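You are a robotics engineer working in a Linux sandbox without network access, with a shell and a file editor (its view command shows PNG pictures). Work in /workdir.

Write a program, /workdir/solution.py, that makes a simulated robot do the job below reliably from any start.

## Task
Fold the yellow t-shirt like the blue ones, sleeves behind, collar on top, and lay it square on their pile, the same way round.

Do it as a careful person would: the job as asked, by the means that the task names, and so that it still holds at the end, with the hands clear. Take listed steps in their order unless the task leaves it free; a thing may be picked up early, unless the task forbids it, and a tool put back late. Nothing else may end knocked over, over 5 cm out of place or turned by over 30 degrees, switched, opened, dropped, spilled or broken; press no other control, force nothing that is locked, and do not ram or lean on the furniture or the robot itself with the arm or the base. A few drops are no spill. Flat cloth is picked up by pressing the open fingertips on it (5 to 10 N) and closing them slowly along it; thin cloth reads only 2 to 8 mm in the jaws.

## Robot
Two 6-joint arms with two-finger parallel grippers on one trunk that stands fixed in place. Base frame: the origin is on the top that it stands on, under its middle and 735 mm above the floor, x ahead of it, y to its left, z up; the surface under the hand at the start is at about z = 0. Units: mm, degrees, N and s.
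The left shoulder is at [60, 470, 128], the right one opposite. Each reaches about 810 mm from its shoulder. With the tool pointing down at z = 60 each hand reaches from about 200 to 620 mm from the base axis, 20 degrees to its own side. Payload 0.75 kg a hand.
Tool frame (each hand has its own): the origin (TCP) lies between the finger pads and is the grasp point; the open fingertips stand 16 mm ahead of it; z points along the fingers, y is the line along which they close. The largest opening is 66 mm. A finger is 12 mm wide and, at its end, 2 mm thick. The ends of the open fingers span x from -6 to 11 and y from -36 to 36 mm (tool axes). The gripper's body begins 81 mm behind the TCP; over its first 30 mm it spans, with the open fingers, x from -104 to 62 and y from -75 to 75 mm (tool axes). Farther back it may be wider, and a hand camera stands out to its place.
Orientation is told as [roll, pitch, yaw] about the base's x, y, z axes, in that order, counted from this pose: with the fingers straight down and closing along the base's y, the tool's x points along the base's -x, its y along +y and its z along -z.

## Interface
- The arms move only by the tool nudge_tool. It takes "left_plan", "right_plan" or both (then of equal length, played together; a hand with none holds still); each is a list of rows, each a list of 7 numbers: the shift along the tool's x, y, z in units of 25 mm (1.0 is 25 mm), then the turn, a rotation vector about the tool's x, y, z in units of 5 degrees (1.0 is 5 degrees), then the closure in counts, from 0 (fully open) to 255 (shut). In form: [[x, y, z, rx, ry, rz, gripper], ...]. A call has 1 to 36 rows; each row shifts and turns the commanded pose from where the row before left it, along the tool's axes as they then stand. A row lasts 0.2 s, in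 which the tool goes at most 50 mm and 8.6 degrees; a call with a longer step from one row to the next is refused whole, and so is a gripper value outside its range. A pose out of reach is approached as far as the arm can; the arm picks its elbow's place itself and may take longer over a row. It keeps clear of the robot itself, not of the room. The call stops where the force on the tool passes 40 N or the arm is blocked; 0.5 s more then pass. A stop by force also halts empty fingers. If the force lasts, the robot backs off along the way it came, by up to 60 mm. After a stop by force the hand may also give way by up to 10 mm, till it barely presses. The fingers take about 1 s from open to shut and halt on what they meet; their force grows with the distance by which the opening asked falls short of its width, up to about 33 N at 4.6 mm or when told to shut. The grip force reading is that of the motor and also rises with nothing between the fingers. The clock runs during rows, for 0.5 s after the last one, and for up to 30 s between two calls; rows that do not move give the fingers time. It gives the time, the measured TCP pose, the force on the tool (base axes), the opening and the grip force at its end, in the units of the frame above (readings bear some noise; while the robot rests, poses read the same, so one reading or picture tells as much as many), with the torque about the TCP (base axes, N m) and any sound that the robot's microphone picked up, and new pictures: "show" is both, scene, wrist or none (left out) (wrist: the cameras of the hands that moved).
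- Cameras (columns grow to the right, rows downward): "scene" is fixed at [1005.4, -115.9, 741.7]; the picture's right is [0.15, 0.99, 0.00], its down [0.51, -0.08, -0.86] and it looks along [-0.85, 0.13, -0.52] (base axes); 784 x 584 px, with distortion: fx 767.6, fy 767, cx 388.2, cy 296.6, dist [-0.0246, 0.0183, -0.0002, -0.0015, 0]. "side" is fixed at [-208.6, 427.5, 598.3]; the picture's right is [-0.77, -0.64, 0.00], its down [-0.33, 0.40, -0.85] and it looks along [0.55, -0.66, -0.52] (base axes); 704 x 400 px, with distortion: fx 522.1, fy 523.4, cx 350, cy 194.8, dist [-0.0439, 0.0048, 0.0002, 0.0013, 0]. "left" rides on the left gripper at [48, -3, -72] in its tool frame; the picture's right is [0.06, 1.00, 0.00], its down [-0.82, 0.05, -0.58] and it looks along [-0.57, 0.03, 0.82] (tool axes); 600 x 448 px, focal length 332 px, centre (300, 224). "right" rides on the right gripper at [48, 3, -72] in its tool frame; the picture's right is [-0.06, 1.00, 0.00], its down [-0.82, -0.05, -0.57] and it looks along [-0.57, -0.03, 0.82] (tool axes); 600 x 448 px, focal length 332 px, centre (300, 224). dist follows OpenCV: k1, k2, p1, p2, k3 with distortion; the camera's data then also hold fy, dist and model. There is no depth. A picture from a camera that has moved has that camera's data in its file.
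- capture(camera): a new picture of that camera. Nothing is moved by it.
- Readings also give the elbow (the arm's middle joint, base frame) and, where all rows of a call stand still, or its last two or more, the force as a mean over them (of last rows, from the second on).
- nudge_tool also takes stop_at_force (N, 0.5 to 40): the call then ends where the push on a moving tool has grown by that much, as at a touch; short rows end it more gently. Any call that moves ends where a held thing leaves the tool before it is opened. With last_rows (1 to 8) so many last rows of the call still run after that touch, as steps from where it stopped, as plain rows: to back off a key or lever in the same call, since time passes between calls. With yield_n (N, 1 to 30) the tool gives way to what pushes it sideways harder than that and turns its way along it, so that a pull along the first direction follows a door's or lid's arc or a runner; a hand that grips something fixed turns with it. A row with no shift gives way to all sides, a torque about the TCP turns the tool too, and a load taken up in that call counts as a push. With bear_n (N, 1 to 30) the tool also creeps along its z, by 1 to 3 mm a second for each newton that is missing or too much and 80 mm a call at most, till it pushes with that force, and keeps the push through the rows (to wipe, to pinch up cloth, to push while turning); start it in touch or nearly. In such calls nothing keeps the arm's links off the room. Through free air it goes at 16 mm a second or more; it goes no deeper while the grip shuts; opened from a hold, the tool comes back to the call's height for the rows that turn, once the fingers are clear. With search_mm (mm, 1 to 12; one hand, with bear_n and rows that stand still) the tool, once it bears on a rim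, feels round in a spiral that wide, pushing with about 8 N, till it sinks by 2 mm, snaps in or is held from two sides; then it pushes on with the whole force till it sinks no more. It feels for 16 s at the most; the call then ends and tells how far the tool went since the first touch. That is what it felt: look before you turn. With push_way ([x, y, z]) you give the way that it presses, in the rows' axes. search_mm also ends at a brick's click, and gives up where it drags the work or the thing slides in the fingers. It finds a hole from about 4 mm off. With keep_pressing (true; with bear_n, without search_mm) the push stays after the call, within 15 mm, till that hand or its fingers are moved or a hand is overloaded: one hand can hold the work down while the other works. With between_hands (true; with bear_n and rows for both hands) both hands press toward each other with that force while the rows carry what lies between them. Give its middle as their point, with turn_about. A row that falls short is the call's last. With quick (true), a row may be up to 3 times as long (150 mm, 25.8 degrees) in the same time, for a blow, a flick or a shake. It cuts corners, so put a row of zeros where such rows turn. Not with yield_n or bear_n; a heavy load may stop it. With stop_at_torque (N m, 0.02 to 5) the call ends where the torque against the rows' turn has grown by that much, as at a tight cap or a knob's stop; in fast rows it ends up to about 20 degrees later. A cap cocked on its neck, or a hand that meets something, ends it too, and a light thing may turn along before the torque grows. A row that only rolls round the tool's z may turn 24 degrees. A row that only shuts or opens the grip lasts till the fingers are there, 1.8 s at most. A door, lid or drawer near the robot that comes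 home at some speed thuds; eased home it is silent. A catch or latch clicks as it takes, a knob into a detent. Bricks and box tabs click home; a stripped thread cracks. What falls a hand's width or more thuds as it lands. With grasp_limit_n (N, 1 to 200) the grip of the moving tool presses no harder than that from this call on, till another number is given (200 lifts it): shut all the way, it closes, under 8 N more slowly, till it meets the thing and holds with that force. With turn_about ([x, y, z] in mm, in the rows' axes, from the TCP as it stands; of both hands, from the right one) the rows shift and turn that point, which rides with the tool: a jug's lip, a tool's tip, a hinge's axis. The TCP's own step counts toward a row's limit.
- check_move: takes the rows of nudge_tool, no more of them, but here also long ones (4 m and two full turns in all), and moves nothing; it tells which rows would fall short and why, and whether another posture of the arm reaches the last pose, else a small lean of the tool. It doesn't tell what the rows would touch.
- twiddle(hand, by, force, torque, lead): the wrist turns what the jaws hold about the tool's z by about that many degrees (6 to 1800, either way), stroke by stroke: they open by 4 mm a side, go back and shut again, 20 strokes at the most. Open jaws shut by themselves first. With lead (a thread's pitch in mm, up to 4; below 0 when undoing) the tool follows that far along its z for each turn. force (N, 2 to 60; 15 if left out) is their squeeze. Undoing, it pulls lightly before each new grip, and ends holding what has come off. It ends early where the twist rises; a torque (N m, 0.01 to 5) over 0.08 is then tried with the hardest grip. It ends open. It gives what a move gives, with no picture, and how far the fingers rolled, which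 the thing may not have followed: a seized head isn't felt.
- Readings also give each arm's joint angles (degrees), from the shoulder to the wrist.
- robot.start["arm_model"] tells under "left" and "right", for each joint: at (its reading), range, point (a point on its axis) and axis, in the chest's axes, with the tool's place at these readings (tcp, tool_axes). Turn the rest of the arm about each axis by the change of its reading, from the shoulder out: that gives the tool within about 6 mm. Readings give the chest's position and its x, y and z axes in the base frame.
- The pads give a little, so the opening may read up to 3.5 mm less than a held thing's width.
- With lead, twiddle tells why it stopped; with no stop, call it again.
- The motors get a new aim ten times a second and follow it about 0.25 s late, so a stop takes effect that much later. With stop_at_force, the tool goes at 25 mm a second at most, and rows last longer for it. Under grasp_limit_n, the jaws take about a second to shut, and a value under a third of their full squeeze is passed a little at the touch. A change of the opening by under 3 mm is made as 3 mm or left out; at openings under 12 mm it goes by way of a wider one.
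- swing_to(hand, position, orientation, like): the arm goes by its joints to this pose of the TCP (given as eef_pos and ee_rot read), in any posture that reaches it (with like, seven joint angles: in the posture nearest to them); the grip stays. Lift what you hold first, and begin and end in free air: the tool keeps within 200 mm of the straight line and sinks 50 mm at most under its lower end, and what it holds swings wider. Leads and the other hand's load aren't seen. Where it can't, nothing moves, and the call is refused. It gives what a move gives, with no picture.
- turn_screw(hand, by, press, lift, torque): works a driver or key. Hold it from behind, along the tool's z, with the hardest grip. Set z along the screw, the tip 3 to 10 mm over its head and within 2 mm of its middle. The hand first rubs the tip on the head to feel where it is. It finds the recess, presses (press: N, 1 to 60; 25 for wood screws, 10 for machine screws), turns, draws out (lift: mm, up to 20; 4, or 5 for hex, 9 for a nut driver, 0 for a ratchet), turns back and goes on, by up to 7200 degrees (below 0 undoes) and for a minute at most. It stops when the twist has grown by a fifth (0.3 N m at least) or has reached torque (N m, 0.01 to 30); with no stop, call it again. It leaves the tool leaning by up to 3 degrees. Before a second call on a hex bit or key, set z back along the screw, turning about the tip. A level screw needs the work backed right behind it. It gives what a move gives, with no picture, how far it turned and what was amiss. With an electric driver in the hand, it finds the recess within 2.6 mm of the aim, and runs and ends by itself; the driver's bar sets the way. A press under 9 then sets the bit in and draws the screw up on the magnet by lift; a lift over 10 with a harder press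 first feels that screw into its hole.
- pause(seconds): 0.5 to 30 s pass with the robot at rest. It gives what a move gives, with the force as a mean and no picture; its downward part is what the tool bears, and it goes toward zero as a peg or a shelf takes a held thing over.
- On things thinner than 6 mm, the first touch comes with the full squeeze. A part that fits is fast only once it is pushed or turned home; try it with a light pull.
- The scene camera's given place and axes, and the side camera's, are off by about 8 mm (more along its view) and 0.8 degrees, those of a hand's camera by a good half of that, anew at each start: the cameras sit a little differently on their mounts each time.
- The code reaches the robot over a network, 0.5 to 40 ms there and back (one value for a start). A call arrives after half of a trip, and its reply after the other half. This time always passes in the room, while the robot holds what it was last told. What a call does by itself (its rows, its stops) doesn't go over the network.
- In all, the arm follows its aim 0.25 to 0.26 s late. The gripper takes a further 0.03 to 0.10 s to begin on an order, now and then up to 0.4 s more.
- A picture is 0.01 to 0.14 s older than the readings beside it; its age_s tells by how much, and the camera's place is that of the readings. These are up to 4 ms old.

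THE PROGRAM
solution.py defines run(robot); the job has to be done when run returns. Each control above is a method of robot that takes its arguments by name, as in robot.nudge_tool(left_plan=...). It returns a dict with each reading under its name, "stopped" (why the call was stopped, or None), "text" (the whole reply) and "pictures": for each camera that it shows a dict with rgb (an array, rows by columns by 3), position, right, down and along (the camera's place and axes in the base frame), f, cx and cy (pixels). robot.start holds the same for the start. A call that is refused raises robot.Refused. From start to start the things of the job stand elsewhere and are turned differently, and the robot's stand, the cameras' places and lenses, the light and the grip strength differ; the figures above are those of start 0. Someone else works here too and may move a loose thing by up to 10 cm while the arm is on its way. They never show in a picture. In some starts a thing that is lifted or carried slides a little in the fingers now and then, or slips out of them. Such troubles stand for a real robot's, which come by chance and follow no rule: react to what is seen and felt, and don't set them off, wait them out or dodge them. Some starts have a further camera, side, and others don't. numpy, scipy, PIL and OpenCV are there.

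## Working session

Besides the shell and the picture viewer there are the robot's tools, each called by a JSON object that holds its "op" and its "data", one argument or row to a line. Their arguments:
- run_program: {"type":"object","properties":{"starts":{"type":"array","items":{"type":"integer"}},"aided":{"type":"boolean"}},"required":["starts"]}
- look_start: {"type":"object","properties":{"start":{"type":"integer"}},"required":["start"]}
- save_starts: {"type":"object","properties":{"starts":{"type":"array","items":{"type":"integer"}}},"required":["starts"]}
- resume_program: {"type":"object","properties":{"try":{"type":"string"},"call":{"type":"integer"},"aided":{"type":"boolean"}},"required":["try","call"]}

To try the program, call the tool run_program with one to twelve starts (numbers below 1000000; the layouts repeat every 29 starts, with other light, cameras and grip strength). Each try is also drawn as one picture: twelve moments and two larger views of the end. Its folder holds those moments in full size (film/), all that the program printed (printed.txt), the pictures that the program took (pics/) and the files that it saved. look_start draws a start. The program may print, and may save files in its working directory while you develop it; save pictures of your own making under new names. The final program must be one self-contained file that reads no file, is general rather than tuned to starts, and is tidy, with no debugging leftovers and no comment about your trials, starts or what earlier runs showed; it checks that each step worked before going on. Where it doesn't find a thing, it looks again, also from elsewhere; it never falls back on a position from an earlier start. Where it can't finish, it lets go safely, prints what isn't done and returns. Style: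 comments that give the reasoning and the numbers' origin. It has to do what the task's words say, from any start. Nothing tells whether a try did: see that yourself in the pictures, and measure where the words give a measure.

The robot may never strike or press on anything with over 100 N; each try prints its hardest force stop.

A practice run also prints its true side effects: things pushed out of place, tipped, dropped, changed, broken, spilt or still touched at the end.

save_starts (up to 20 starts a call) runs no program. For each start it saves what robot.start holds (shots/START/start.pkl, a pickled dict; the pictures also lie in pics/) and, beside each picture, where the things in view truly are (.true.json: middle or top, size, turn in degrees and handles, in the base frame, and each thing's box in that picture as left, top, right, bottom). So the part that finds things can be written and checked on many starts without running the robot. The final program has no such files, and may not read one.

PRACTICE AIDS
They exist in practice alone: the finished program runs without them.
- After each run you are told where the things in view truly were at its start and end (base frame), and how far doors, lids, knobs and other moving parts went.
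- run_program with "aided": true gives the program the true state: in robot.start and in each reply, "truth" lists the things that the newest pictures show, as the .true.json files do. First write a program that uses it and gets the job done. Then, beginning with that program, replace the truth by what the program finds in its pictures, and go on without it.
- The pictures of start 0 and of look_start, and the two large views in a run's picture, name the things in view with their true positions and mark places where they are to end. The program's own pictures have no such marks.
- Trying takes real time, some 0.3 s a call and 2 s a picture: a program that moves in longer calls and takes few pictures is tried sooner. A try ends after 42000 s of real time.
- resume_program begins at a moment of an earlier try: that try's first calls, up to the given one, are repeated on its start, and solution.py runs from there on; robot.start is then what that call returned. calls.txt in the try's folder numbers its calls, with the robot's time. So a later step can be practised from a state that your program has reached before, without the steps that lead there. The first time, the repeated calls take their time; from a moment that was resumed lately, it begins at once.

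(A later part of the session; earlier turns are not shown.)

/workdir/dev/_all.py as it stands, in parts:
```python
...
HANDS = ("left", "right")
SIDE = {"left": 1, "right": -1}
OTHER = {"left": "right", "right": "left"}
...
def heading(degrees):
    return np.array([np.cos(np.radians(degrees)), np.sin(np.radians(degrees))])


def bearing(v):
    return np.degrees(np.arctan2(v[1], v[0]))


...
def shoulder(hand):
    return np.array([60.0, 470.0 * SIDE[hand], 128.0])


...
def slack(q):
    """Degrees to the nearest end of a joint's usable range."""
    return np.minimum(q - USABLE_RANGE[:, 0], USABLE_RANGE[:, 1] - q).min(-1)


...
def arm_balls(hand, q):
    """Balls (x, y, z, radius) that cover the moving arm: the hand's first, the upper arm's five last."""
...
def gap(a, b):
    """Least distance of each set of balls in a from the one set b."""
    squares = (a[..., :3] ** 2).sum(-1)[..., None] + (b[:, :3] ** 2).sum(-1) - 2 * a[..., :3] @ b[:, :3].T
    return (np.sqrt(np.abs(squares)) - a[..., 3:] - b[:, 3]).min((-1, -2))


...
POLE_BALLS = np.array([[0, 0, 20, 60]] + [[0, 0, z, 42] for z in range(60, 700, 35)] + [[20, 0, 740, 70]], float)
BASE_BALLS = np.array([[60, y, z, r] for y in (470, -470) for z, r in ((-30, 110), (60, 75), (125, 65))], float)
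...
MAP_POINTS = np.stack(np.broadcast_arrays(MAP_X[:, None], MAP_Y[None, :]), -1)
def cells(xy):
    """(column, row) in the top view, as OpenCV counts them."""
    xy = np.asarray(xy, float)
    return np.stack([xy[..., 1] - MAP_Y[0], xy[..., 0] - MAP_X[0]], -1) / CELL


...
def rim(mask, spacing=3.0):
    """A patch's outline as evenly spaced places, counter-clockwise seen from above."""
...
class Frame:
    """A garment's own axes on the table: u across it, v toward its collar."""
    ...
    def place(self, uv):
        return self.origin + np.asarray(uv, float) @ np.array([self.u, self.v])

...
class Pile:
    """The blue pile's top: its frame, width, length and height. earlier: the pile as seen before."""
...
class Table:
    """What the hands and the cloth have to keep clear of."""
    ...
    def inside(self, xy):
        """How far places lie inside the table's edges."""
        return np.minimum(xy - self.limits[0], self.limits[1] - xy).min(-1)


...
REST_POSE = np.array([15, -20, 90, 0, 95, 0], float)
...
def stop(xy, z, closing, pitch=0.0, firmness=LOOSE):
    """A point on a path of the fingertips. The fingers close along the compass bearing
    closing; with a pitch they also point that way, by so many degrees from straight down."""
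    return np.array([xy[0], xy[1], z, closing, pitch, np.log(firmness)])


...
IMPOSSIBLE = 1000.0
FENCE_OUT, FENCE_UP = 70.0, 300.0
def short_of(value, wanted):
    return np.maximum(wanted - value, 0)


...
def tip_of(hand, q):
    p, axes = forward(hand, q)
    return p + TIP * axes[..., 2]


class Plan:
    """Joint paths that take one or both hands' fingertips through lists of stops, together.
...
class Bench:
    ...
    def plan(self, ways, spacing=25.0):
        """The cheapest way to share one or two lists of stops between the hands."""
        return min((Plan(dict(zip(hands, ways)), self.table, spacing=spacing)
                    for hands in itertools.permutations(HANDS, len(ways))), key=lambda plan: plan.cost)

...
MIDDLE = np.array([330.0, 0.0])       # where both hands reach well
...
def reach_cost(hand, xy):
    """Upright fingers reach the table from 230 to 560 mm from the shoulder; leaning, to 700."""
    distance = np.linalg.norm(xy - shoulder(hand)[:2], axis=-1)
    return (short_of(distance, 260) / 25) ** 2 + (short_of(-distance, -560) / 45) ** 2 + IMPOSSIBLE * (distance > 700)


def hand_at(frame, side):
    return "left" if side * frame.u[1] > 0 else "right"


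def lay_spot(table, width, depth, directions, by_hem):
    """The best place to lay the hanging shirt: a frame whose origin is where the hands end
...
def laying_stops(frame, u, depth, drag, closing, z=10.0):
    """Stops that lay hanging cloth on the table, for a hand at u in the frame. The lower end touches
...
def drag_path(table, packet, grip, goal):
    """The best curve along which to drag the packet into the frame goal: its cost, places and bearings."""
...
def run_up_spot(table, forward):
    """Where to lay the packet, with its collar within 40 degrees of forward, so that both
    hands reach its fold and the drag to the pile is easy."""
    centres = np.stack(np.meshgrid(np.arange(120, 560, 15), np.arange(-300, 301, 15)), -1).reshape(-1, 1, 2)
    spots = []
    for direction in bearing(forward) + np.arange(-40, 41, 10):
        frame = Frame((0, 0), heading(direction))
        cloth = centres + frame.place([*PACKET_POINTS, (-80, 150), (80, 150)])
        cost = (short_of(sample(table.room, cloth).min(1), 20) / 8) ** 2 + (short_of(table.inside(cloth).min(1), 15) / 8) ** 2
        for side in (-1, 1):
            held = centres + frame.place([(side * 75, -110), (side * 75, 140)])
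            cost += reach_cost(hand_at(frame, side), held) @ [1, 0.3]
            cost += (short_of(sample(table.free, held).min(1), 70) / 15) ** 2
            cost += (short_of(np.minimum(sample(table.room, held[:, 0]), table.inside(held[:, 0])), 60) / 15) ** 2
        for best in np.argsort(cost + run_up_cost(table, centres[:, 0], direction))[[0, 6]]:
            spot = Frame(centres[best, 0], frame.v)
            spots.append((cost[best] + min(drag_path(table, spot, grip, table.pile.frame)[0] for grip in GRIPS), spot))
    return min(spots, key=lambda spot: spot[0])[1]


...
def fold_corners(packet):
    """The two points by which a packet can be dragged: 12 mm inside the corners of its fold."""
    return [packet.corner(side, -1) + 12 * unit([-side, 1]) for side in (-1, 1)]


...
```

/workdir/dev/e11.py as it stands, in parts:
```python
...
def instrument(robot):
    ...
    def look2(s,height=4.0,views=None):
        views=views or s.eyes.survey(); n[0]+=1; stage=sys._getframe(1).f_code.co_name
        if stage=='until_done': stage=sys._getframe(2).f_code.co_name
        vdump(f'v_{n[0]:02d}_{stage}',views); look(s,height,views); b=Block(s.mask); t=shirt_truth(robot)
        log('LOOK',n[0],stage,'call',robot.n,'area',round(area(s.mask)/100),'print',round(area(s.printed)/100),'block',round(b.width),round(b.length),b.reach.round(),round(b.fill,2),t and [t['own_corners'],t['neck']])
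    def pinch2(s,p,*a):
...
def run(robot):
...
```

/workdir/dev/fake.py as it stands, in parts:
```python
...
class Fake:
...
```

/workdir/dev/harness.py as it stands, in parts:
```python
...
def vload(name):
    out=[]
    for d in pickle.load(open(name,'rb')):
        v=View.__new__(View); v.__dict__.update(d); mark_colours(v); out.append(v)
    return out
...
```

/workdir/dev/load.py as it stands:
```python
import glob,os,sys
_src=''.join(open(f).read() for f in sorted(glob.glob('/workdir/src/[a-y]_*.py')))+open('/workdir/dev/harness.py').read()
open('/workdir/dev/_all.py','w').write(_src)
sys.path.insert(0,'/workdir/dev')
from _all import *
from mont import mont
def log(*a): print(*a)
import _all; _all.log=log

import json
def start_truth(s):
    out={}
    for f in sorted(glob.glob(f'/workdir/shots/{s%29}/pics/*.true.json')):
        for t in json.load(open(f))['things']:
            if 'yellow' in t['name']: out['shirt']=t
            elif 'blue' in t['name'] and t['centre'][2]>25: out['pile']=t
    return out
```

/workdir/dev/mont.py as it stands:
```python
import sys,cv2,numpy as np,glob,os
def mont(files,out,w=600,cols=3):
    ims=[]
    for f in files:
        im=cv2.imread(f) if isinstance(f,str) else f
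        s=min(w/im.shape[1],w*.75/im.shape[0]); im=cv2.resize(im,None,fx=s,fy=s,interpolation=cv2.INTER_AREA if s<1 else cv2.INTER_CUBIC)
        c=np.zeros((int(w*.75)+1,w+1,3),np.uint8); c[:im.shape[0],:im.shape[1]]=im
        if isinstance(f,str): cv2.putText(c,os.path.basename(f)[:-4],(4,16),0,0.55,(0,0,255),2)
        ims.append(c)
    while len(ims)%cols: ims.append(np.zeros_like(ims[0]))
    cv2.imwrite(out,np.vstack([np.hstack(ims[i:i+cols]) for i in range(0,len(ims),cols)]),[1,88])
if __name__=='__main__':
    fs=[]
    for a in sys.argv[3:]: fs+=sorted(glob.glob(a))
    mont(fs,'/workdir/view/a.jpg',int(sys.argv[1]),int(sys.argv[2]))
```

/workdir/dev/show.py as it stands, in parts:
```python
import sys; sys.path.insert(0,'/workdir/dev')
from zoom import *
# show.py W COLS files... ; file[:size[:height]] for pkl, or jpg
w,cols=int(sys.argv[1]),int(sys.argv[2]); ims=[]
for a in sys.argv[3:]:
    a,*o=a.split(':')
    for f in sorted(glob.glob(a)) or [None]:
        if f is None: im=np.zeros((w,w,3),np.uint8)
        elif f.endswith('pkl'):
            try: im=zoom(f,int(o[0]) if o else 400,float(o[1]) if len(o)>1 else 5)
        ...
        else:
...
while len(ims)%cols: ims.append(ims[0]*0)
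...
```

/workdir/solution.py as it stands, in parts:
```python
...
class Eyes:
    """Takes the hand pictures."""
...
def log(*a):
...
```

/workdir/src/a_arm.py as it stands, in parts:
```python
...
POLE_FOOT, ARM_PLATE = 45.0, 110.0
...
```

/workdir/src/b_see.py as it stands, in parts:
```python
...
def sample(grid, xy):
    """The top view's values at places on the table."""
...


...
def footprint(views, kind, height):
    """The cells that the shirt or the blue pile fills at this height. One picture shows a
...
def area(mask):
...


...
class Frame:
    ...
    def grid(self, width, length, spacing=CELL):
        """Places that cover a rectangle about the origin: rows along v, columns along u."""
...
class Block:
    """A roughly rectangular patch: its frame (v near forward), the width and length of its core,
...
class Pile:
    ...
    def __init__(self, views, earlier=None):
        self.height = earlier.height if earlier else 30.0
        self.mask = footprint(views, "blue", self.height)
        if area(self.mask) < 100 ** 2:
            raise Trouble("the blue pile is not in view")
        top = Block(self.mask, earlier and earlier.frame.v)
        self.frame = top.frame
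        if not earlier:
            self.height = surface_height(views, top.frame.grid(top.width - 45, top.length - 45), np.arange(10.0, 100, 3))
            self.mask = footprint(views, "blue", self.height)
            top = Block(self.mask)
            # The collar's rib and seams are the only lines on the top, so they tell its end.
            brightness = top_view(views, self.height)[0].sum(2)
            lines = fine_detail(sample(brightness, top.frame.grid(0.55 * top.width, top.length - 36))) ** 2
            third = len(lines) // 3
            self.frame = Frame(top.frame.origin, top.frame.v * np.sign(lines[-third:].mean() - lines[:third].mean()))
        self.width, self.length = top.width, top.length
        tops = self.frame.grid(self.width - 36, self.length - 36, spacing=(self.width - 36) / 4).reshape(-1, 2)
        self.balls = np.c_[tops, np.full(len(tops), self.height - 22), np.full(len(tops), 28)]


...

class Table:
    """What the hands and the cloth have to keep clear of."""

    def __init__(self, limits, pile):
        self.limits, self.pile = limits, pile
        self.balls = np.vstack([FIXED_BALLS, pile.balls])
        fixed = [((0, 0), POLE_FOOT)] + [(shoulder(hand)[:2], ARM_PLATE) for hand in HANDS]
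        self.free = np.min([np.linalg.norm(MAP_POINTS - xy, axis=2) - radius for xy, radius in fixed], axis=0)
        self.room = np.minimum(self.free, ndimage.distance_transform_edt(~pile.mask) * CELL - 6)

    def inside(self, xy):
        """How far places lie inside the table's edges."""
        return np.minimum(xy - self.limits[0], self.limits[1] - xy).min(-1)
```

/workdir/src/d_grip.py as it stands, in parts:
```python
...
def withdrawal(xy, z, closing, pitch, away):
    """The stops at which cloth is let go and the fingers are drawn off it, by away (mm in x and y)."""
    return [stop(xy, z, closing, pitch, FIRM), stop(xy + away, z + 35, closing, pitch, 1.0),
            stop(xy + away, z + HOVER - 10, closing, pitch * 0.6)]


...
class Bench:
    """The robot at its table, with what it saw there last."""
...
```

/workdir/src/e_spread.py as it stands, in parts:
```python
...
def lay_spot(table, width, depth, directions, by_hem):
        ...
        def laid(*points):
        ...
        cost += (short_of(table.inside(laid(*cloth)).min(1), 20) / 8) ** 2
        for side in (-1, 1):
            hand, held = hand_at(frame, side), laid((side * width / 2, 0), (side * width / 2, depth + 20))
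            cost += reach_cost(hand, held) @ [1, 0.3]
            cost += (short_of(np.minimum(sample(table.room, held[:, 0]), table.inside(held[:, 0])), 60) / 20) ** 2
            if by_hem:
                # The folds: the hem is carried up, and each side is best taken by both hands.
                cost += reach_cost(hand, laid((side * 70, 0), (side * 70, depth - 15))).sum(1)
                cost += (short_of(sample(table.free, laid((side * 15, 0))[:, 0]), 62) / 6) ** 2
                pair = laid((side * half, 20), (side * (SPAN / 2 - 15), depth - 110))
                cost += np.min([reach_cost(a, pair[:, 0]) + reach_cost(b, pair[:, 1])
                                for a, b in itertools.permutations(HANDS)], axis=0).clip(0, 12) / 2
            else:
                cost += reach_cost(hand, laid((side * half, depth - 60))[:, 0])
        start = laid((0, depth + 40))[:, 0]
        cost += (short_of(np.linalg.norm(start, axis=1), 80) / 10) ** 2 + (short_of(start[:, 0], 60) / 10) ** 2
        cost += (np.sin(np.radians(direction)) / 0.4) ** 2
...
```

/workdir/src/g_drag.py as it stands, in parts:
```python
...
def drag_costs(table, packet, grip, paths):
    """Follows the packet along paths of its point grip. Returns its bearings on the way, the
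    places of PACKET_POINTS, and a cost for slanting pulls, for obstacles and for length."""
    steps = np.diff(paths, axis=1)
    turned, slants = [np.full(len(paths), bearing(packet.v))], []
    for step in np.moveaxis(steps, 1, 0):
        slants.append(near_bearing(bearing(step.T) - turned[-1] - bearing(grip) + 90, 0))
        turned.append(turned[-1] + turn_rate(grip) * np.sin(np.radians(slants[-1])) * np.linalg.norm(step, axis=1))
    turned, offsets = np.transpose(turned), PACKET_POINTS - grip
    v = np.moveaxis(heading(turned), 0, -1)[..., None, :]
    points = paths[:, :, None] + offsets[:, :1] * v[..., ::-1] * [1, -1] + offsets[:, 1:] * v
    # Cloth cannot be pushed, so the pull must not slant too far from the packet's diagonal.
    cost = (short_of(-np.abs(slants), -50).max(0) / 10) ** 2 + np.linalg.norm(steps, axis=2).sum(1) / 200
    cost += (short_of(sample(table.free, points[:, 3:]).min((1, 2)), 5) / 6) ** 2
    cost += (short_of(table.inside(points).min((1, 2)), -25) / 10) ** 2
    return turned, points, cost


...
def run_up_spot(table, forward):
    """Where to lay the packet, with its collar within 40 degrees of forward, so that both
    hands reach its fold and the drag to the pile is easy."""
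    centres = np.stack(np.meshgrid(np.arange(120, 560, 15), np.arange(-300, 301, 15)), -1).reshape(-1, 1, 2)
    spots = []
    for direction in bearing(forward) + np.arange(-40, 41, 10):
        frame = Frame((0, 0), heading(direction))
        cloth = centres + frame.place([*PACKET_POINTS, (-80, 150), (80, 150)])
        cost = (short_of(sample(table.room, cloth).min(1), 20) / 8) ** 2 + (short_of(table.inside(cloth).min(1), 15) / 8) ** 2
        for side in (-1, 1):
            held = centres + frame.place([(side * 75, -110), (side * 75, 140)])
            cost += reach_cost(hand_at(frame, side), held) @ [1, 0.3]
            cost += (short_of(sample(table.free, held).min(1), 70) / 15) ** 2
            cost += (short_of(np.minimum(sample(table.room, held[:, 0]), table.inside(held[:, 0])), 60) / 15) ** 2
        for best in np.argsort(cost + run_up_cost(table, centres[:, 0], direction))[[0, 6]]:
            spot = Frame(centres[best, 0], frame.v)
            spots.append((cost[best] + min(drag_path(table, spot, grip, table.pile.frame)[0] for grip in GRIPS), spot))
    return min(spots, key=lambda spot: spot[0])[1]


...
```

View /workdir/start0/pics/000_scene.png

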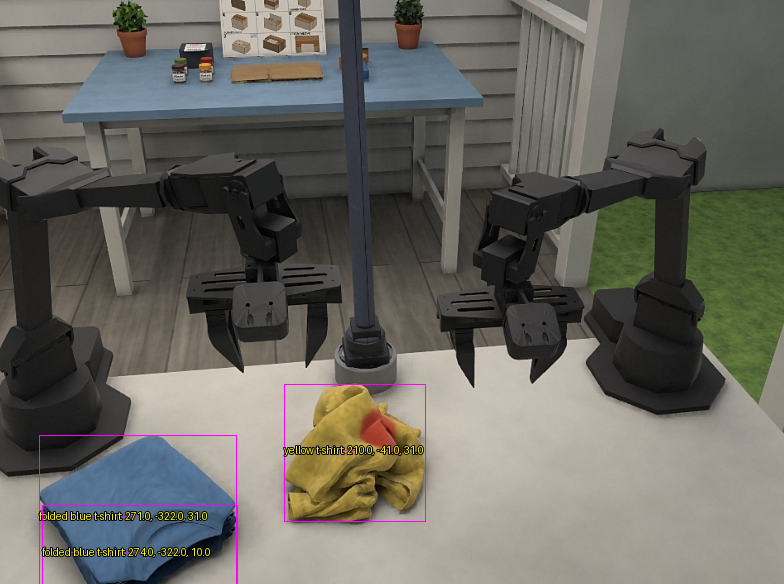

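```bash
cd /workdir && cat > /tmp/t5.py <<'E'
import sys; sys.path.insert(0,'/workdir/dev')
from load import *
for f in sorted(glob.glob('/workdir/runs/01[5678]_start*/v_*.pkl')):
    v=vload(f); o=f.split('runs/')[1]+f' n={len(v)}'
    for h in (12,50):
        m=footprint(v,'shirt',h)
        if area(m)>5000: b=Block(m); o+=f' | h{h} {b.width} {b.length} {b.reach.round()}'
    m=footprint(v,'blue',38)
    if area(m)>5000: b=Block(m); o+=f' | blue {b.width} {b.length} {b.reach.round()}'
    print(o)
E
python3 /tmp/t5.py; python3 dev/show.py 480 3 runs/018_start19/v_h.pkl:360:15 runs/018_start19/v_5.pkl:360:50 runs/018_start19/s061_end_scene.jpg
```

```text
015_start19/v_5.pkl n=3 | h12 224.0 224.99999999999994 [120. 124. 115. 124.] | h50 204.0 218.0 [104. 112. 109. 125.]
015_start19/v_p.pkl n=4 | h12 203.0 219.0 [105. 130. 104. 112.] | h50 177.99999999999997 193.0 [ 95. 129.  92. 121.] | blue 171.0 203.0 [ 90. 113.  89. 104.]
018_start19/v_5.pkl n=3 | h12 206.0 227.99999999999994 [108. 126. 128. 122.] | h50 207.0 218.0 [109. 120. 109. 115.]
018_start19/v_h.pkl n=4 | h12 189.0 208.0 [101. 109.  97. 110.] | h50 155.0 189.0 [84. 99. 81. 98.] | blue 171.0 203.0 [ 90. 104.  89. 112.]
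018_start19/v_p.pkl n=4 | h12 198.0 228.0 [109. 117. 109. 122.] | h50 167.0 196.99999999999997 [108. 107.  89. 100.] | blue 170.0 204.0 [ 88. 113.  89. 104.]
```

View /workdir/view/a.jpg

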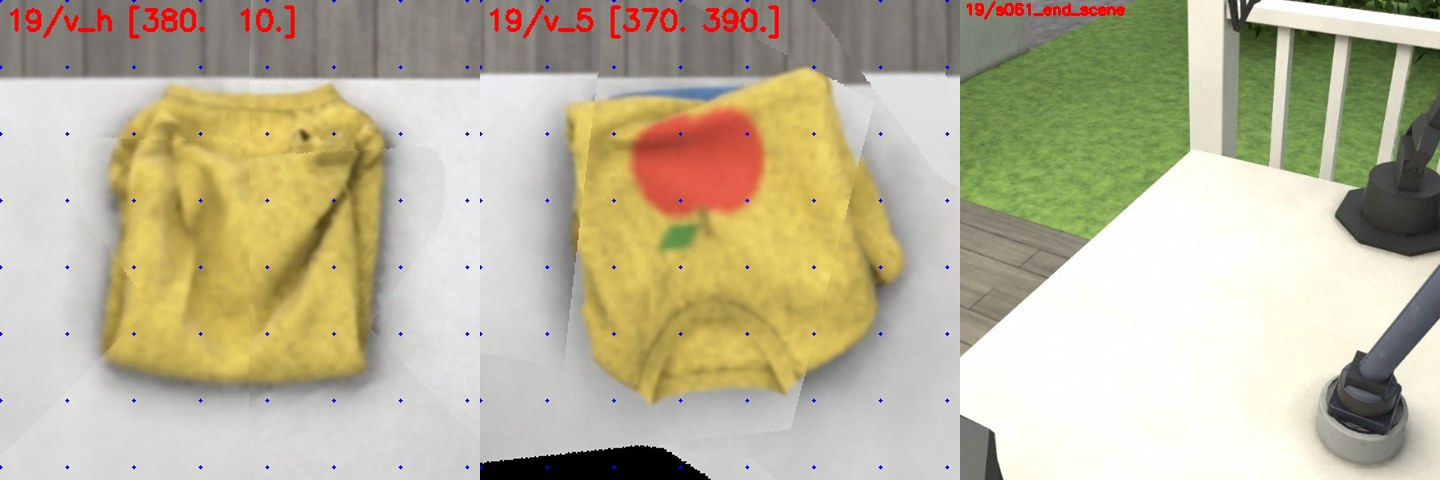

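```bash
cd /workdir && python3 - <<'E'
import re
def sub(f,a,b):
    s=open(f).read(); assert s.count(a)==1,(f,a,s.count(a)); open(f,'w').write(s.replace(a,b))
sub('src/b_see.py',"np.arange(10.0, 100, 3))","np.arange(22.0, 100, 3))")
sub('src/b_see.py',"        self.width, self.length = top.width, top.length\n","        # Below the top, the rounded edges bulge some 5 mm farther out.\n        self.width, self.length = top.reach[:2] + top.reach[2:] + 10\n")
sub('src/b_see.py',"self.frame.grid(self.width - 36, self.length - 36, spacing=(self.width - 36) / 4)","self.frame.grid(self.width - 50, self.length - 60, spacing=(self.width - 50) / 4)")
sub('src/f_fold.py',"[-9, 3]","[-14, -5]")
sub('src/e_spread.py',"[:, 0]), 62) / 6)","[:, 0]), 52) / 6)")
sub('dev/e11.py',"t and [t['own_corners'],t['neck']]","t and [np.int32(t['corners']).tolist(),np.int32(t['neck']).tolist(),t['top_z']]")
E
cat > /tmp/t.py <<'E'
import sys; sys.path.insert(0,'/workdir/dev')
from fake import *
import types,glob
for S in (19,0):
    d=f'/tmp/000_start{S}'; os.makedirs(d,exist_ok=True); os.chdir(d); open('log.txt','w')
    M=types.ModuleType('M'); exec(open('/workdir/solution.py').read(),M.__dict__)
    r=f'/workdir/runs/011_start{S}/'
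    print(sorted(os.path.basename(f) for f in glob.glob(r+'v_*')))
    seq=[r+'v_0.pkl',r+'v_0.pkl',r+'v_1.pkl',r+'v_2.pkl',r+'v_2.pkl',r+'v_3.pkl',r+'v_4.pkl','/workdir/runs/018_start19/v_h.pkl','/workdir/runs/018_start19/v_p.pkl','/workdir/runs/018_start19/v_5.pkl']
    seq.pop(4)
    it=iter(seq+seq[-1:]*9)
    M.Eyes.survey=lambda s:M.vload(next(it)); M.Eyes.inspect=lambda s,xy:M.vload(r+'v_0.pkl'); M.vdump=lambda *a:0; M.Bench.unlike=lambda *a:0
    M.run(Fake(S)); os.system('grep -v "^  c" log.txt | cut -c1-250')
E
bash dev/mk.sh dev/e11.py && time python3 /tmp/t.py
```

```text
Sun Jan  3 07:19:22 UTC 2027
PILE [381. 393.] -179 190.030735608055 228.1775318742819 37.0 [[-212.0, -580.0], [504.0, 682.0]]
LOOK 1 open_out call 0 area 295 print 62 block 155 186 [ 92. 103.  90. 126.] 0.71 None
FIT_FLAT [112. 133.] -23 108.3 (0.1s)
LAY_SPOT [150. -15.] 0 (0.3s)
PLAN 69 {'left': array([239., 140.]), 'right': array([411.,   4.])}
UNLIKE 0
UNLIKE 0
PINCH {'right': 3.0, 'left': 3.0}
PULL_TAUT 219 (0.0s)
LAY_SPOT [90.  0.] 0 (0.3s)
LOOK 2 open_out call 11 area 968 print 48 block 266 320 [138. 232. 146. 246.] 0.71 None
FIT_FLAT [259. 164.] -103 30.9 (0.1s)
LAY_SPOT [100.   0.] 0 (0.2s)
PLAN 59 {'left': array([351., 134.]), 'right': array([ 380., -128.])}
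UNLIKE 0
UNLIKE 0
PINCH {'left': 3.0, 'right': 3.0}
PULL_TAUT 263 (0.0s)
LAY_SPOT [100.   0.] 0 (0.2s)
LOOK 3 open_out call 22 area 1294 print 0 block 303 412 [186. 208. 195. 234.] 0.77 None
FIT_FLAT [73. 11.] -3 7.4 (0.1s)
LOOSE_ENDS [[-173.0, 312.0], [-148.0, 32.0]] (0.0s)
PLAN 137 {'left': array([393., 169.]), 'right': array([112., 157.])}
UNLIKE 0
UNLIKE 0
PINCH {'right': 3.0, 'left': 3.0}
Traceback (most recent call last):
  File "<string>", line 1496, in run
  File "<string>", line 1215, in fold_side
  File "<string>", line 1468, in look2
  File "/tmp/t.py", line 12, in <lambda>
    M.Eyes.survey=lambda s:M.vload(next(it)); M.Eyes.inspect=lambda s,xy:M.vload(r+'v_0.pkl'); M.vdump=lambda *a:0; M.Bench.unlike=lambda *a:0
                           ~~~~~~~^^^^^^^^^^
  File "<string>", line 1452, in vload
FileNotFoundError: [Errno 2] No such file or directory: '/workdir/runs/011_start19/v_3.pkl'

PILE [ 274. -321.] 36 187.20356708027043 219.74315204379138 43.0 [[-54.0, -676.0], [664.0, 604.0]]
LOOK 1 open_out call 0 area 286 print 64 block 157 185 [ 88. 122.  92.  98.] 0.72 None
FIT_FLAT [ 396. -148.] 148 108.8 (0.1s)
LAY_SPOT [150.  15.] 0 (0.3s)
PLAN 56 {'left': array([116.,  10.]), 'right': array([ 288., -122.])}
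UNLIKE 0
UNLIKE 0
PINCH {'left': 3.0, 'right': 3.0}
PULL_TAUT 217 (0.0s)
LAY_SPOT [90. 15.] 0 (0.3s)
LOOK 2 open_out call 11 area 936 print 32 block 259 322 [143. 209. 134. 244.] 0.75 None
FIT_FLAT [ 301. -156.] 107 29.4 (0.1s)
LAY_SPOT [510.  15.] 170 (0.1s)
PLAN 49 {'left': array([392., 148.]), 'right': array([ 392., -109.])}
UNLIKE 0
UNLIKE 0
PINCH {'left': 3.0, 'right': 3.0}
PULL_TAUT 258 (0.0s)
LAY_SPOT [510.  30.] 170 (0.2s)
LOOK 3 open_out call 23 area 1423 print 0 block 323 421 [212. 214. 198. 228.] 0.78 None
FIT_FLAT [530.   5.] 171 5.3 (0.1s)
LOOSE_ENDS [[-202.0, 305.0], [-156.0, 24.0]] (0.0s)
PLAN 84 {'left': array([ 196., -145.]), 'right': array([ 480., -146.])}
UNLIKE 0
UNLIKE 0
PINCH {'right': 3.0, 'left': 3.0}
Traceback (most recent call last):
  File "<string>", line 1496, in run
  File "<string>", line 1215, in fold_side
  File "<string>", line 1468, in look2
  File "/tmp/t.py", line 12, in <lambda>
    M.Eyes.survey=lambda s:M.vload(next(it)); M.Eyes.inspect=lambda s,xy:M.vload(r+'v_0.pkl'); M.vdump=lambda *a:0; M.Bench.unlike=lambda *a:0
                           ~~~~~~~^^^^^^^^^^
  File "<string>", line 1452, in vload
FileNotFoundError: [Errno 2] No such file or directory: '/workdir/runs/011_start0/v_3.pkl'

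['v_0.pkl', 'v_1.pkl', 'v_2.pkl', 'v_31.pkl', 'v_32.pkl', 'v_4.pkl', 'v_5.pkl', 'v_pile.pkl']
['v_0.pkl', 'v_1.pkl', 'v_2.pkl', 'v_31.pkl', 'v_32.pkl', 'v_33.pkl', 'v_34.pkl', 'v_4.pkl', 'v_5.pkl', 'v_pile.pkl']
real	0m18.984s
user	0m24.567s
sys	0m0.762s
```

```bash
cd /workdir && sed -i "s/r+'v_3.pkl'/r+'v_31.pkl'/; s/for S in (19,0)/for S in (19,)/" /tmp/t.py && time python3 /tmp/t.py | tail -n +26
```

```text
PINCH {'right': 3.0, 'left': 3.0}
LOOK 4 fold_side call 32 area 1024 print 0 block 241 418 [127. 215. 177. 223.] 0.77 None
FIT_FLAT [68. 15.] -2 6.1 (0.1s)
LOOSE_ENDS [] (0.0s)
LOOSE_ENDS [[202.0, 306.0], [145.0, 22.0]] (0.0s)
PLAN 81 {'right': array([ 366., -199.]), 'left': array([  84., -131.])}
UNLIKE 0
UNLIKE 0
PINCH {'left': 3.0, 'right': 3.0}
LOOK 5 fold_side call 41 area 393 print 0 block 191 205 [103. 107.  97. 111.] 0.9 None
FIT_FLAT [ 176. -203.] 43 94.9 (0.1s)
Traceback (most recent call last):
  File "<string>", line 1496, in run
  File "<string>", line 1220, in fold_side
M.Trouble: the shirt got rumpled while a side was folded

['v_0.pkl', 'v_1.pkl', 'v_2.pkl', 'v_31.pkl', 'v_32.pkl', 'v_4.pkl', 'v_5.pkl', 'v_pile.pkl']
real	0m12.047s
user	0m15.714s
sys	0m0.588s
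```

```bash
cd /workdir && sed -i "s/r+'v_4.pkl'/r+'v_32.pkl'/" /tmp/t.py && time python3 /tmp/t.py | tail -n +35
```

```text
LOOK 5 fold_side call 41 area 743 print 0 block 180 417 [ 94. 214.  99. 215.] 0.9 None
FIT_FLAT [70. -9.] 1 4.6 (0.0s)
LOOSE_ENDS [] (0.0s)
PLAN 93 {'left': array([89., 60.]), 'right': array([ 81., -59.])}
UNLIKE 0
UNLIKE 0
PINCH {'left': 3.0, 'right': 3.0}
LOOK 6 fold_in_half call 50 area 394 print 0 block 189 208 [101. 109.  97. 110.] 0.91 None
RUN_UP_SPOT [120. 165.] 171 (1.7s)
PLAN 1067 {'left': array([302.,  93.]), 'right': array([295., -66.])}
PINCH {'right': 22.0, 'left': 22.0}
TROUBLE Trouble('the shirt is out of reach') ['until_done', 'act', 'pinch2', 'pinch']
LOOK 7 turn_over call 50 area 456 print 77 block 198 228 [109. 117. 109. 122.] 0.88 None
DRAG [243.  82.] -171 -> [380. 393.] -179 [[327.0, 174.0], [327.0, 200.0], [312.0, 253.0], [300.0, 321.0], [310.0, 389.0], [362.0, 445.0], [475.0, 474.0]] [-171. -166. -152. -141. -140. -152. -179.]
PLAN 13 {'left': array([327., 174.])}
UNLIKE 0
PINCH {'left': 3.0}
LOOK 8 stack call 59 area 480 print 115 block 206 228 [108. 126. 128. 122.] 0.82 None
LOOK 9 run call 59 area 217 print 37 block 135 155 [77. 96. 75. 87.] 0.78 None
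END [-343.   75.] -16 [-420.  -17.] [-259.  163.]
['v_0.pkl', 'v_1.pkl', 'v_2.pkl', 'v_31.pkl', 'v_32.pkl', 'v_4.pkl', 'v_5.pkl', 'v_pile.pkl']
real	0m20.218s
user	0m25.803s
sys	0m1.001s
```

```bash
cd /workdir && python3 - <<'E'
def sub(f,a,b):
    s=open(f).read(); assert s.count(a)==1,(f,a,s.count(a)); open(f,'w').write(s.replace(a,b))
sub('src/e_spread.py','''    """Upright fingers reach the table from 230 to 560 mm from the shoulder; leaning, to 700."""
    distance = np.linalg.norm(xy - shoulder(hand)[:2], axis=-1)
    return (short_of(distance, 260) / 25) ** 2 + (short_of(-distance, -560) / 45) ** 2 + IMPOSSIBLE * (distance > 700)
''','''    """Upright fingers reach the table from 230 to 560 mm from the shoulder; leaning, to 700.
    The arm has to pass the pole on its way."""
    base = shoulder(hand)[:2]
    distance = np.linalg.norm(xy - base, axis=-1)
    nearest = base + (xy - base) * np.clip((base - xy) @ base / distance ** 2, 0, 1)[..., None]
    return (short_of(distance, 260) / 25) ** 2 + (short_of(-distance, -560) / 45) ** 2 + IMPOSSIBLE * (distance > 700) \\
        + (short_of(np.linalg.norm(nearest, axis=-1), 90) / 8) ** 2
''')
sub('src/g_drag.py',"cost += reach_cost(hand_at(frame, side), held) @ [1, 0.3]","cost += reach_cost(hand_at(frame, side), held) @ [1, 0.5]")
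E
cat > dev/nominal.py <<'E'
"""Kinematic check of the whole job on synthetic outlines, for all layouts."""
import sys; sys.path.insert(0,'/workdir/dev')
from load import *
import _all as A, types
def poly(frame,pts):
    m=np.zeros(MAP_POINTS.shape[:2],np.uint8); cv2.fillPoly(m,[np.int32(np.rint(cells(frame.place(pts))))],1); return m>0
def rect(w,l): return [(-w/2,-l/2),(w/2,-l/2),(w/2,l/2),(-w/2,l/2)]
def true_table(s):
    t=start_truth(s)['pile']; p=Pile.__new__(Pile); p.frame=Frame(t['centre'][:2],heading(t['yaw']+90)); p.width,p.length,p.height=189.,227.,40.
    p.mask=poly(p.frame,rect(174,206)); tops=p.frame.grid(p.width-50,p.length-60,spacing=(p.width-50)/4).reshape(-1,2); p.balls=np.c_[tops,np.full(len(tops),18),np.full(len(tops),28)]
    lim=np.array([[-200,-580],[504,680]] if t['centre'][1]>0 else [[-54,-676],[562,600]],float)
    for f in glob.glob(f'/workdir/runs/*_start*/log.txt'):
        if int(re.search(r'start(\d+)',f).group(1))%29==s:
            m=re.search(r'PILE .*(\[\[.*\]\])',open(f).read())
            if m: lim=np.array(eval(m.group(1)))
    return Table(lim,p)
HALF=[(155,0),(155,250),(195,255),(220,350),(125,395),(50,430)]
def shirt(frame,folded):
    pts=[]
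    for side in (1,-1):
        h=[(82,0),(92,400),(50,430)] if side in folded else HALF
        pts+=[(side*u,v) for u,v in (h if side>0 else h[::-1])]
    return poly(frame,pts)
class B(Bench):
    def __init__(s,table): s.table=table; s.costs=[]; s.next=None
    def set(s,m): s.mask=m; s.outline=rim(m); s.printed=m&False
    def pinch(s,plan,*a): s.costs.append(f"{''.join(h[0] for h in plan.paths)}{plan.cost:.0f}"); s.last=plan
    def lay_down(s,*a): raise StopIteration
def tryit(f,*a):
    try: f(*a)
    except StopIteration: pass
if __name__=='__main__':
  for s in map(int,sys.argv[1:]):
    T=true_table(s); b=B(T); fw=0 if T.pile.frame.v[0]<0 else 180
    S=lay_spot(T,300,415,np.arange(-50,51,10)+fw,True); F=Frame(S.place((0,-12)),S.v)
    lay=Plan({h:[stop(MIDDLE+[0,SIDE[h]*150],445,0)]+laying_stops(S,SIDE[h]*np.sign(S.u[1])*150,415,45,0.) for h in HANDS},T).cost
    for k,side in enumerate((-1,1)): b.set(shirt(F,(-1,1)[:k])); tryit(fold_side,b,F,side)
    b.set(shirt(F,(-1,1))); tryit(fold_in_half,b,F.v)
    b.set(poly(Frame(F.place((0,322)),F.v),rect(190,215))); got=[]
    r0=A.run_up_spot
    A.run_up_spot=lambda *a:got.append(r0(*a)) or got[-1]
    tryit(turn_over,b,F.v); A.run_up_spot=r0; K=got[-1]
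    b.set(poly(K,rect(195,228))); P=Block(b.mask,K.v)
    c,path,turned=min((drag_path(T,P.frame,g,T.pile.frame) for g in fold_corners(P)),key=lambda x:x[0]); tryit(drag,b,P.frame,path,turned,24)
    print(f'{s:2d} pile {T.pile.frame.origin} {bearing(T.pile.frame.v):.0f} edge {T.limits[1,0]:.0f} | lay {S.origin} {bearing(S.v):.0f} c{lay:.0f} | run {K.origin} {bearing(K.v):.0f} drag {c:.0f} |',*b.costs,flush=True)
E
(python3 dev/nominal.py $(seq 0 2 28) > /tmp/n0.txt 2>&1 & python3 dev/nominal.py $(seq 1 2 27) > /tmp/n1.txt 2>&1; wait); sort -n /tmp/n0.txt /tmp/n1.txt
```

```text
      ~~~~~~~~~~~~~~^^^^^^^^
    T=true_table(s); b=B(T); fw=0 if T.pile.frame.v[0]<0 else 180
    t=start_truth(s)['pile']; p=Pile.__new__(Pile); p.frame=Frame(t['centre'][:2],heading(t['yaw']+90)); p.width,p.length,p.height=189.,227.,40.
  File "/workdir/dev/nominal.py", line 34, in <module>
  File "/workdir/dev/nominal.py", line 9, in true_table
 0 pile [ 271. -322.] 35 edge 562 | lay [500.   0.] 170 c45 | run [330. -45.] 20 drag 2 | lr89 l5 lr3114 lr47 r10
KeyError: 'pile'
Traceback (most recent call last):
11 pile [286. 370.] -157 edge 504 | lay [100.   0.] 0 c49 | run [210.  75.] -160 drag 3 | rl136 lr136 rl98 lr41 l5
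13 pile [ 152. -234.] 24 edge 562 | lay [520.  45.] 170 c59 | run [240.  45.] 20 drag 2 | lr87 l4 rl117 lr49 r1067
15 pile [394. 415.] -151 edge 504 | lay [100.   0.] 0 c49 | run [240. 120.] 170 drag 2 | rl136 lr136 rl98 rl30 l3
17 pile [  93. -240.] -10 edge 562 | lay [510.  75.] 180 c47 | run [315. -30.] -0 drag 2 | lr96 l5 rl71 lr46 r39
19 pile [380. 393.] -179 edge 504 | lay [100.   0.] 0 c49 | run [210.  75.] -160 drag 2 | rl136 lr136 rl98 lr41 l17
21 pile [ 271. -274.] 11 edge 562 | lay [500.   0.] 170 c45 | run [375. -30.] 10 drag 2 | lr89 l5 lr3114 rl56 r18
23 pile [321. 367.] -148 edge 504 | lay [100.   0.] 0 c49 | run [225.  45.] -170 drag 2 | rl136 lr136 rl98 lr33 l3
25 pile [278. 303.] 176 edge 504 | lay [100. -30.] 0 c52 | run [240. -30.] -140 drag 9 | rl74 lr216 rl105 rl51 l11
27 pile [291. 242.] 144 edge 504 | lay [110. -60.] 0 c65 | run [240. -60.] -140 drag 129 | rl58 r13 rl135 lr57 l11
```

```bash
cd /workdir && grep -h -o '"name": "folded blue[^}]*}' shots/2/pics/*.true.json | head; cat > /tmp/t6.py <<'E'
import sys; sys.path.insert(0,'/workdir/dev')
from nominal import *
import _all as A
def why(plan,T):
    for h,path in plan.paths.items():
        o=plan.paths.get(OTHER[h])
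        for i,q in enumerate(path):
            b=arm_balls(h,q)[1:-5]; ob=arm_balls(OTHER[h],o[i] if o is not None else REST_POSE)
            g=[gap(b,x) for x in (POLE_BALLS,BASE_BALLS,T.pile.balls,ob)]; ot=(b[:,2]-b[:,3]).min(); fen=(np.maximum(T.inside(b[:,:2])+FENCE_OUT,b[:,2]-FENCE_UP)-b[:,3]).min()
            jump=np.linalg.norm(q-path[i-1]) if i else 0
            if min(g)<12 or ot<2 or fen<8 or slack(q)<4 or jump>60: print('   ',h,i,len(path),tip_of(h,q).round(),'pole,base,pile,other',np.round(g),'table',round(ot),'fence',round(fen),'slack',round(slack(q)),'jump',round(jump),q.round())
def pinch(s,plan,*a):
    s.costs.append(f'{plan.cost:.0f}')
    if plan.cost>500: print('cost',round(plan.cost)); why(plan,s.table)
src=open('/workdir/dev/nominal.py').read().split("if __name__=='__main__':")[1]
B.pinch=pinch
exec('if 1:'+src)
E
python3 /tmp/t6.py 0 3 13
```

```text
cost 3114
    right 22 28 [101.   2.  22.] pole,base,pile,other [  8. 195. 143.  47.] table 50 fence 146 slack 11 jump 13 [ 84.  16. 113.   4.  23. 161.]
    right 23 28 [95.  3. 39.] pole,base,pile,other [  2. 196. 154.  47.] table 67 fence 140 slack 12 jump 5 [ 85.  14. 112.   3.  26. 163.]
    right 24 28 [89.  4. 57.] pole,base,pile,other [ -1. 198. 166.  47.] table 85 fence 134 slack 10 jump 5 [ 86.  12. 110.   2.  30. 165.]
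    right 25 28 [89.  4. 79.] pole,base,pile,other [  5. 199. 172.  54.] table 108 fence 142 slack 18 jump 13 [ 84.  10. 109.  11.  33. 157.]
    right 26 28 [ 89.   4. 100.] pole,base,pile,other [ 11. 202. 206.  51.] table 126 fence 173 slack 16 jump 38 [ 77.  18.  91.  23.  63. 159.]
 0 pile [ 271. -322.] 35 edge 562 | lay [500.   0.] 170 c45 | run [330. -45.] 20 drag 2 | 89 5 3114 47 10
cost 1105
    right 23 28 [101.  23.  39.] pole,base,pile,other [  6. 201.  61.  48.] table 67 fence 157 slack 18 jump 5 [ 82.  17. 106.  15.  30. 141.]
    right 24 28 [95. 23. 57.] pole,base,pile,other [  3. 202.  77.  48.] table 85 fence 151 slack 21 jump 5 [ 83.  16. 105.  13.  33. 144.]
    right 25 28 [95. 23. 79.] pole,base,pile,other [  9. 202.  91.  55.] table 108 fence 159 slack 26 jump 11 [ 81.  14. 103.  20.  38. 139.]
cost 1055
    right 26 30 [  88. -376.   93.] pole,base,pile,other [233.   2.  86. 684.] table 125 fence 92 slack 29 jump 41 [104. -40. 149. -14.  85. -31.]
 3 pile [ 167. -238.] 20 edge 562 | lay [500.  90.] 180 c44 | run [300.  30.] 10 drag 2 | 126 4 1105 46 1055
cost 1067
    right 25 30 [  88. -368.   76.] pole,base,pile,other [221.  10.  66. 692.] table 90 fence 34 slack 28 jump 19 [126. -21. 150. -23.  86.  -1.]
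    right 26 30 [  84. -378.   93.] pole,base,pile,other [244.  -2.  86. 691.] table 125 fence 81 slack 28 jump 43 [109. -41. 150. -14.  85. -33.]
    right 27 30 [  84. -378.  115.] pole,base,pile,other [227.  12. 108. 679.] table 149 fence 66 slack 32 jump 16 [ 96. -45. 146.  -9.  89. -29.]
13 pile [ 152. -234.] 24 edge 562 | lay [520.  45.] 170 c59 | run [240.  45.] 20 drag 2 | 87 4 117 49 1067
```

```bash
cd /workdir && python3 - <<'E'
def sub(f,a,b):
    s=open(f).read(); assert s.count(a)==1,(f,a,s.count(a)); open(f,'w').write(s.replace(a,b))
sub('src/b_see.py','''class Table:
''','''def free_room(xy):
    """How far places lie from the pole's foot and the arms' plates."""
    fixed = [((0, 0), POLE_FOOT)] + [(shoulder(hand)[:2], ARM_PLATE) for hand in HANDS]
    return np.min([np.linalg.norm(xy - np.array(centre), axis=-1) - radius for centre, radius in fixed], axis=0)


class Table:
''')
sub('src/b_see.py','''        fixed = [((0, 0), POLE_FOOT)] + [(shoulder(hand)[:2], ARM_PLATE) for hand in HANDS]
        self.free = np.min([np.linalg.norm(MAP_POINTS - xy, axis=2) - radius for xy, radius in fixed], axis=0)
        self.room = np.minimum(self.free, ndimage''','''        self.room = np.minimum(free_room(MAP_POINTS), ndimage''')
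sub('src/e_spread.py','''cost += (short_of(sample(table.free, laid((side * 15, 0))[:, 0]), 52) / 6) ** 2''','''cost += (short_of(free_room(laid((side * 15, 0), (side * 70, depth - 20))), [52, 70]) / 6) ** 2 @ [1, 1]''')
sub('src/g_drag.py','sample(table.free, points[:, 3:])','free_room(points[:, 3:])')
sub('src/g_drag.py','sample(table.free, held)','free_room(held)')
sub('src/d_grip.py','''    """The stops at which cloth is let go and the fingers are drawn off it, by away (mm in x and y)."""
''','''    """The stops at which cloth is let go and the fingers are drawn off it, by away (mm in x and y)
    as far as there is room for that."""
    away = away * np.clip((free_room(xy + away) - 45) / 30, 0, 1)
''')
sub('dev/nominal.py',"t=start_truth(s)['pile'];","t=start_truth(s).get('pile',{'centre':[175,125],'yaw':90});")
E
grep -n "\.free" src/*.py; (python3 dev/nominal.py $(seq 0 2 28) > /tmp/n0.txt 2>&1 & python3 dev/nominal.py $(seq 1 2 27) > /tmp/n1.txt 2>&1; wait); sort -n /tmp/n0.txt /tmp/n1.txt
```

```text
 0 pile [ 271. -322.] 35 edge 562 | lay [510.  60.] 180 c45 | run [330. -45.] 20 drag 2 | lr111 l5 rl66 lr41 r10
 1 pile [315. 444.] 172 edge 504 | lay [100.   0.] 0 c49 | run [270. -15.] -140 drag 39 | rl136 lr136 rl98 lr49 l10
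 2 pile [175. 125.] 180 edge 504 | lay [  90. -135.] 0 c1100 | run [ 165. -150.] 140 drag 82 | rl154 r5 lr211 rl79 l16
 3 pile [ 167. -238.] 20 edge 562 | lay [510. 105.] 180 c51 | run [300.  30.] 10 drag 2 | lr96 l4 rl94 lr45 r35
 4 pile [321. 482.] 145 edge 504 | lay [100.   0.] 0 c49 | run [210.  90.] -160 drag 97 | rl136 lr136 rl98 rl41 l18
 5 pile [310. 334.] 148 edge 504 | lay [100. -30.] 0 c52 | run [195.  90.] -150 drag 21 | rl74 lr216 rl105 rl57 l21
 6 pile [416. 303.] -177 edge 504 | lay [ 90. -45.] 0 c56 | run [255. 120.] 160 drag 2 | rl67 r14 rl126 rl39 l33
 7 pile [ 162. -197.] 21 edge 562 | lay [520.  90.] 170 c71 | run [300.  60.] 0 drag 2 | lr98 l4 rl89 rl47 r16
 8 pile [254. 247.] 146 edge 504 | lay [100. -45.] 0 c55 | run [210. -60.] 160 drag 173 | rl60 r14 lr123 lr43 r9
 9 pile [ 161. -188.] -22 edge 562 | lay [520.  90.] 170 c71 | run [360.  15.] 0 drag 3 | lr98 l4 rl89 lr52 r14
10 pile [ 249. -233.] -12 edge 562 | lay [510.  30.] 170 c53 | run [390. -15.] 0 drag 6 | lr107 l4 lr2111 lr50 r19
11 pile [286. 370.] -157 edge 504 | lay [100.   0.] 0 c49 | run [210.  75.] -160 drag 3 | rl136 lr136 rl98 lr41 l4
12 pile [295. 347.] 159 edge 504 | lay [100. -15.] 0 c50 | run [240. -30.] -140 drag 22 | rl79 lr153 rl98 lr49 l13
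13 pile [ 152. -234.] 24 edge 562 | lay [520.  45.] 170 c59 | run [240.  45.] 20 drag 2 | lr87 l4 rl117 lr49 r43
14 pile [ 123. -192.] -19 edge 562 | lay [510. 120.] 180 c56 | run [345.   0.] -0 drag 2 | lr87 l4 lr105 rl49 r23
15 pile [394. 415.] -151 edge 504 | lay [100.   0.] 0 c49 | run [240. 120.] 170 drag 2 | rl136 lr136 rl98 rl30 l3
16 pile [ 169. -194.] -13 edge 562 | lay [520.  75.] 170 c69 | run [360.  15.] 0 drag 2 | lr97 l4 rl87 rl50 r11
17 pile [  93. -240.] -10 edge 562 | lay [510.  75.] 180 c47 | run [315. -30.] -0 drag 2 | lr96 l5 rl68 lr46 r38
18 pile [202. 221.] 171 edge 504 | lay [ 90. -60.] 0 c61 | run [ 165. -135.] 140 drag 76 | rl62 r12 lr159 rl67 l17
19 pile [380. 393.] -179 edge 504 | lay [100.   0.] 0 c49 | run [210.  75.] -160 drag 2 | rl136 lr136 rl98 lr41 l17
20 pile [303. 320.] -158 edge 504 | lay [100.   0.] 0 c49 | run [225.  45.] -170 drag 2 | rl137 lr136 rl98 lr33 l4
21 pile [ 271. -274.] 11 edge 562 | lay [510.  60.] 180 c45 | run [375. -30.] 10 drag 2 | lr111 l5 rl66 rl44 r17
22 pile [253. 188.] 154 edge 504 | lay [110. -90.] 0 c72 | run [ 150. -120.] 140 drag 123 | rl70 r9 rl161 rl74 l11
23 pile [321. 367.] -148 edge 504 | lay [100.   0.] 0 c49 | run [225.  45.] -170 drag 2 | rl136 lr136 rl98 lr33 l3
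24 pile [ 140. -228.] -4 edge 562 | lay [510.  45.] 170 c57 | run [345.   0.] 0 drag 2 | lr74 l4 rl126 rl48 r15
25 pile [278. 303.] 176 edge 504 | lay [100. -30.] 0 c52 | run [255. -15.] -140 drag 11 | rl74 lr216 rl105 lr51 l10
26 pile [ 179. -118.] 1 edge 562 | lay [500.  90.] 160 c1096 | run [345.  75.] -20 drag 2 | lr108 l4 lr82 rl52 r6
27 pile [291. 242.] 144 edge 504 | lay [110. -60.] 0 c65 | run [240. -90.] -140 drag 109 | rl58 r13 rl135 lr51 l11
28 pile [  85. -229.] 17 edge 562 | lay [520.  90.] 180 c54 | run [300.  30.] -0 drag 2 | lr92 l4 rl78 rl45 r24
```

```bash
cd /workdir && python3 - <<'E'
s=open('/tmp/t6.py').read()
s=s.replace("B.pinch=pinch","B.pinch=pinch\nsrc=src.replace('for h in HANDS},T).cost','for h in HANDS},T); lay.cost>500 and why(lay,T); lay=lay.cost')")
open('/tmp/t6.py','w').write(s)
E
python3 /tmp/t6.py 10 26 2
```

```text
cost 2111
    left 22 28 [135. 165.  22.] pole,base,pile,other [ 56. 126. 255.  -1.] table 35 fence 97 slack 33 jump 16 [ 99.   2. 138. -53.  45.  37.]
    left 23 28 [129. 166.  40.] pole,base,pile,other [ 56. 133. 265.   4.] table 52 fence 91 slack 36 jump 7 [101.  -1. 137. -50.  48.  34.]
    left 24 28 [123. 167.  57.] pole,base,pile,other [ 54. 135. 275.   7.] table 70 fence 85 slack 40 jump 6 [102.  -4. 136. -47.  52.  31.]
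    right 22 28 [111.  32.  22.] pole,base,pile,other [  3. 201. 125.  -1.] table 59 fence 156 slack 35 jump 43 [85. 35. 74. -1. 71.  5.]
    right 23 28 [108.  33.  39.] pole,base,pile,other [ 14. 201. 148.   4.] table 76 fence 156 slack 31 jump 16 [85. 39. 64. -0. 82.  9.]
    right 24 28 [105.  33.  57.] pole,base,pile,other [ 11. 201. 161.   7.] table 93 fence 153 slack 32 jump 4 [85. 38. 62. -0. 85.  9.]
10 pile [ 249. -233.] -12 edge 562 | lay [510.  30.] 170 c53 | run [390. -15.] 0 drag 6 | 107 4 2111 50 19
    left 11 32 [119. 388. 440.] pole,base,pile,other [276. 202. 606. 198.] table 361 fence 61 slack -3 jump 16 [ 69. -37.  73.  -9. 129. -47.]
26 pile [ 179. -118.] 1 edge 562 | lay [500.  90.] 160 c1096 | run [345.  75.] -20 drag 2 | 108 4 82 52 6
    left 24 28 [90. 15. 10.] pole,base,pile,other [  7. 198.   5. 139.] table 42 fence 286 slack 18 jump 7 [ 85.  17. 110.   6.  33. 157.]
    left 25 28 [90. 15. 45.] pole,base,pile,other [  7. 200.  37. 157.] table 77 fence 286 slack 17 jump 8 [ 85.  14. 108.   5.  39. 158.]
 2 pile [175. 125.] 180 edge 504 | lay [  90. -135.] 0 c1100 | run [ 165. -150.] 140 drag 82 | 154 5 211 79 16
```

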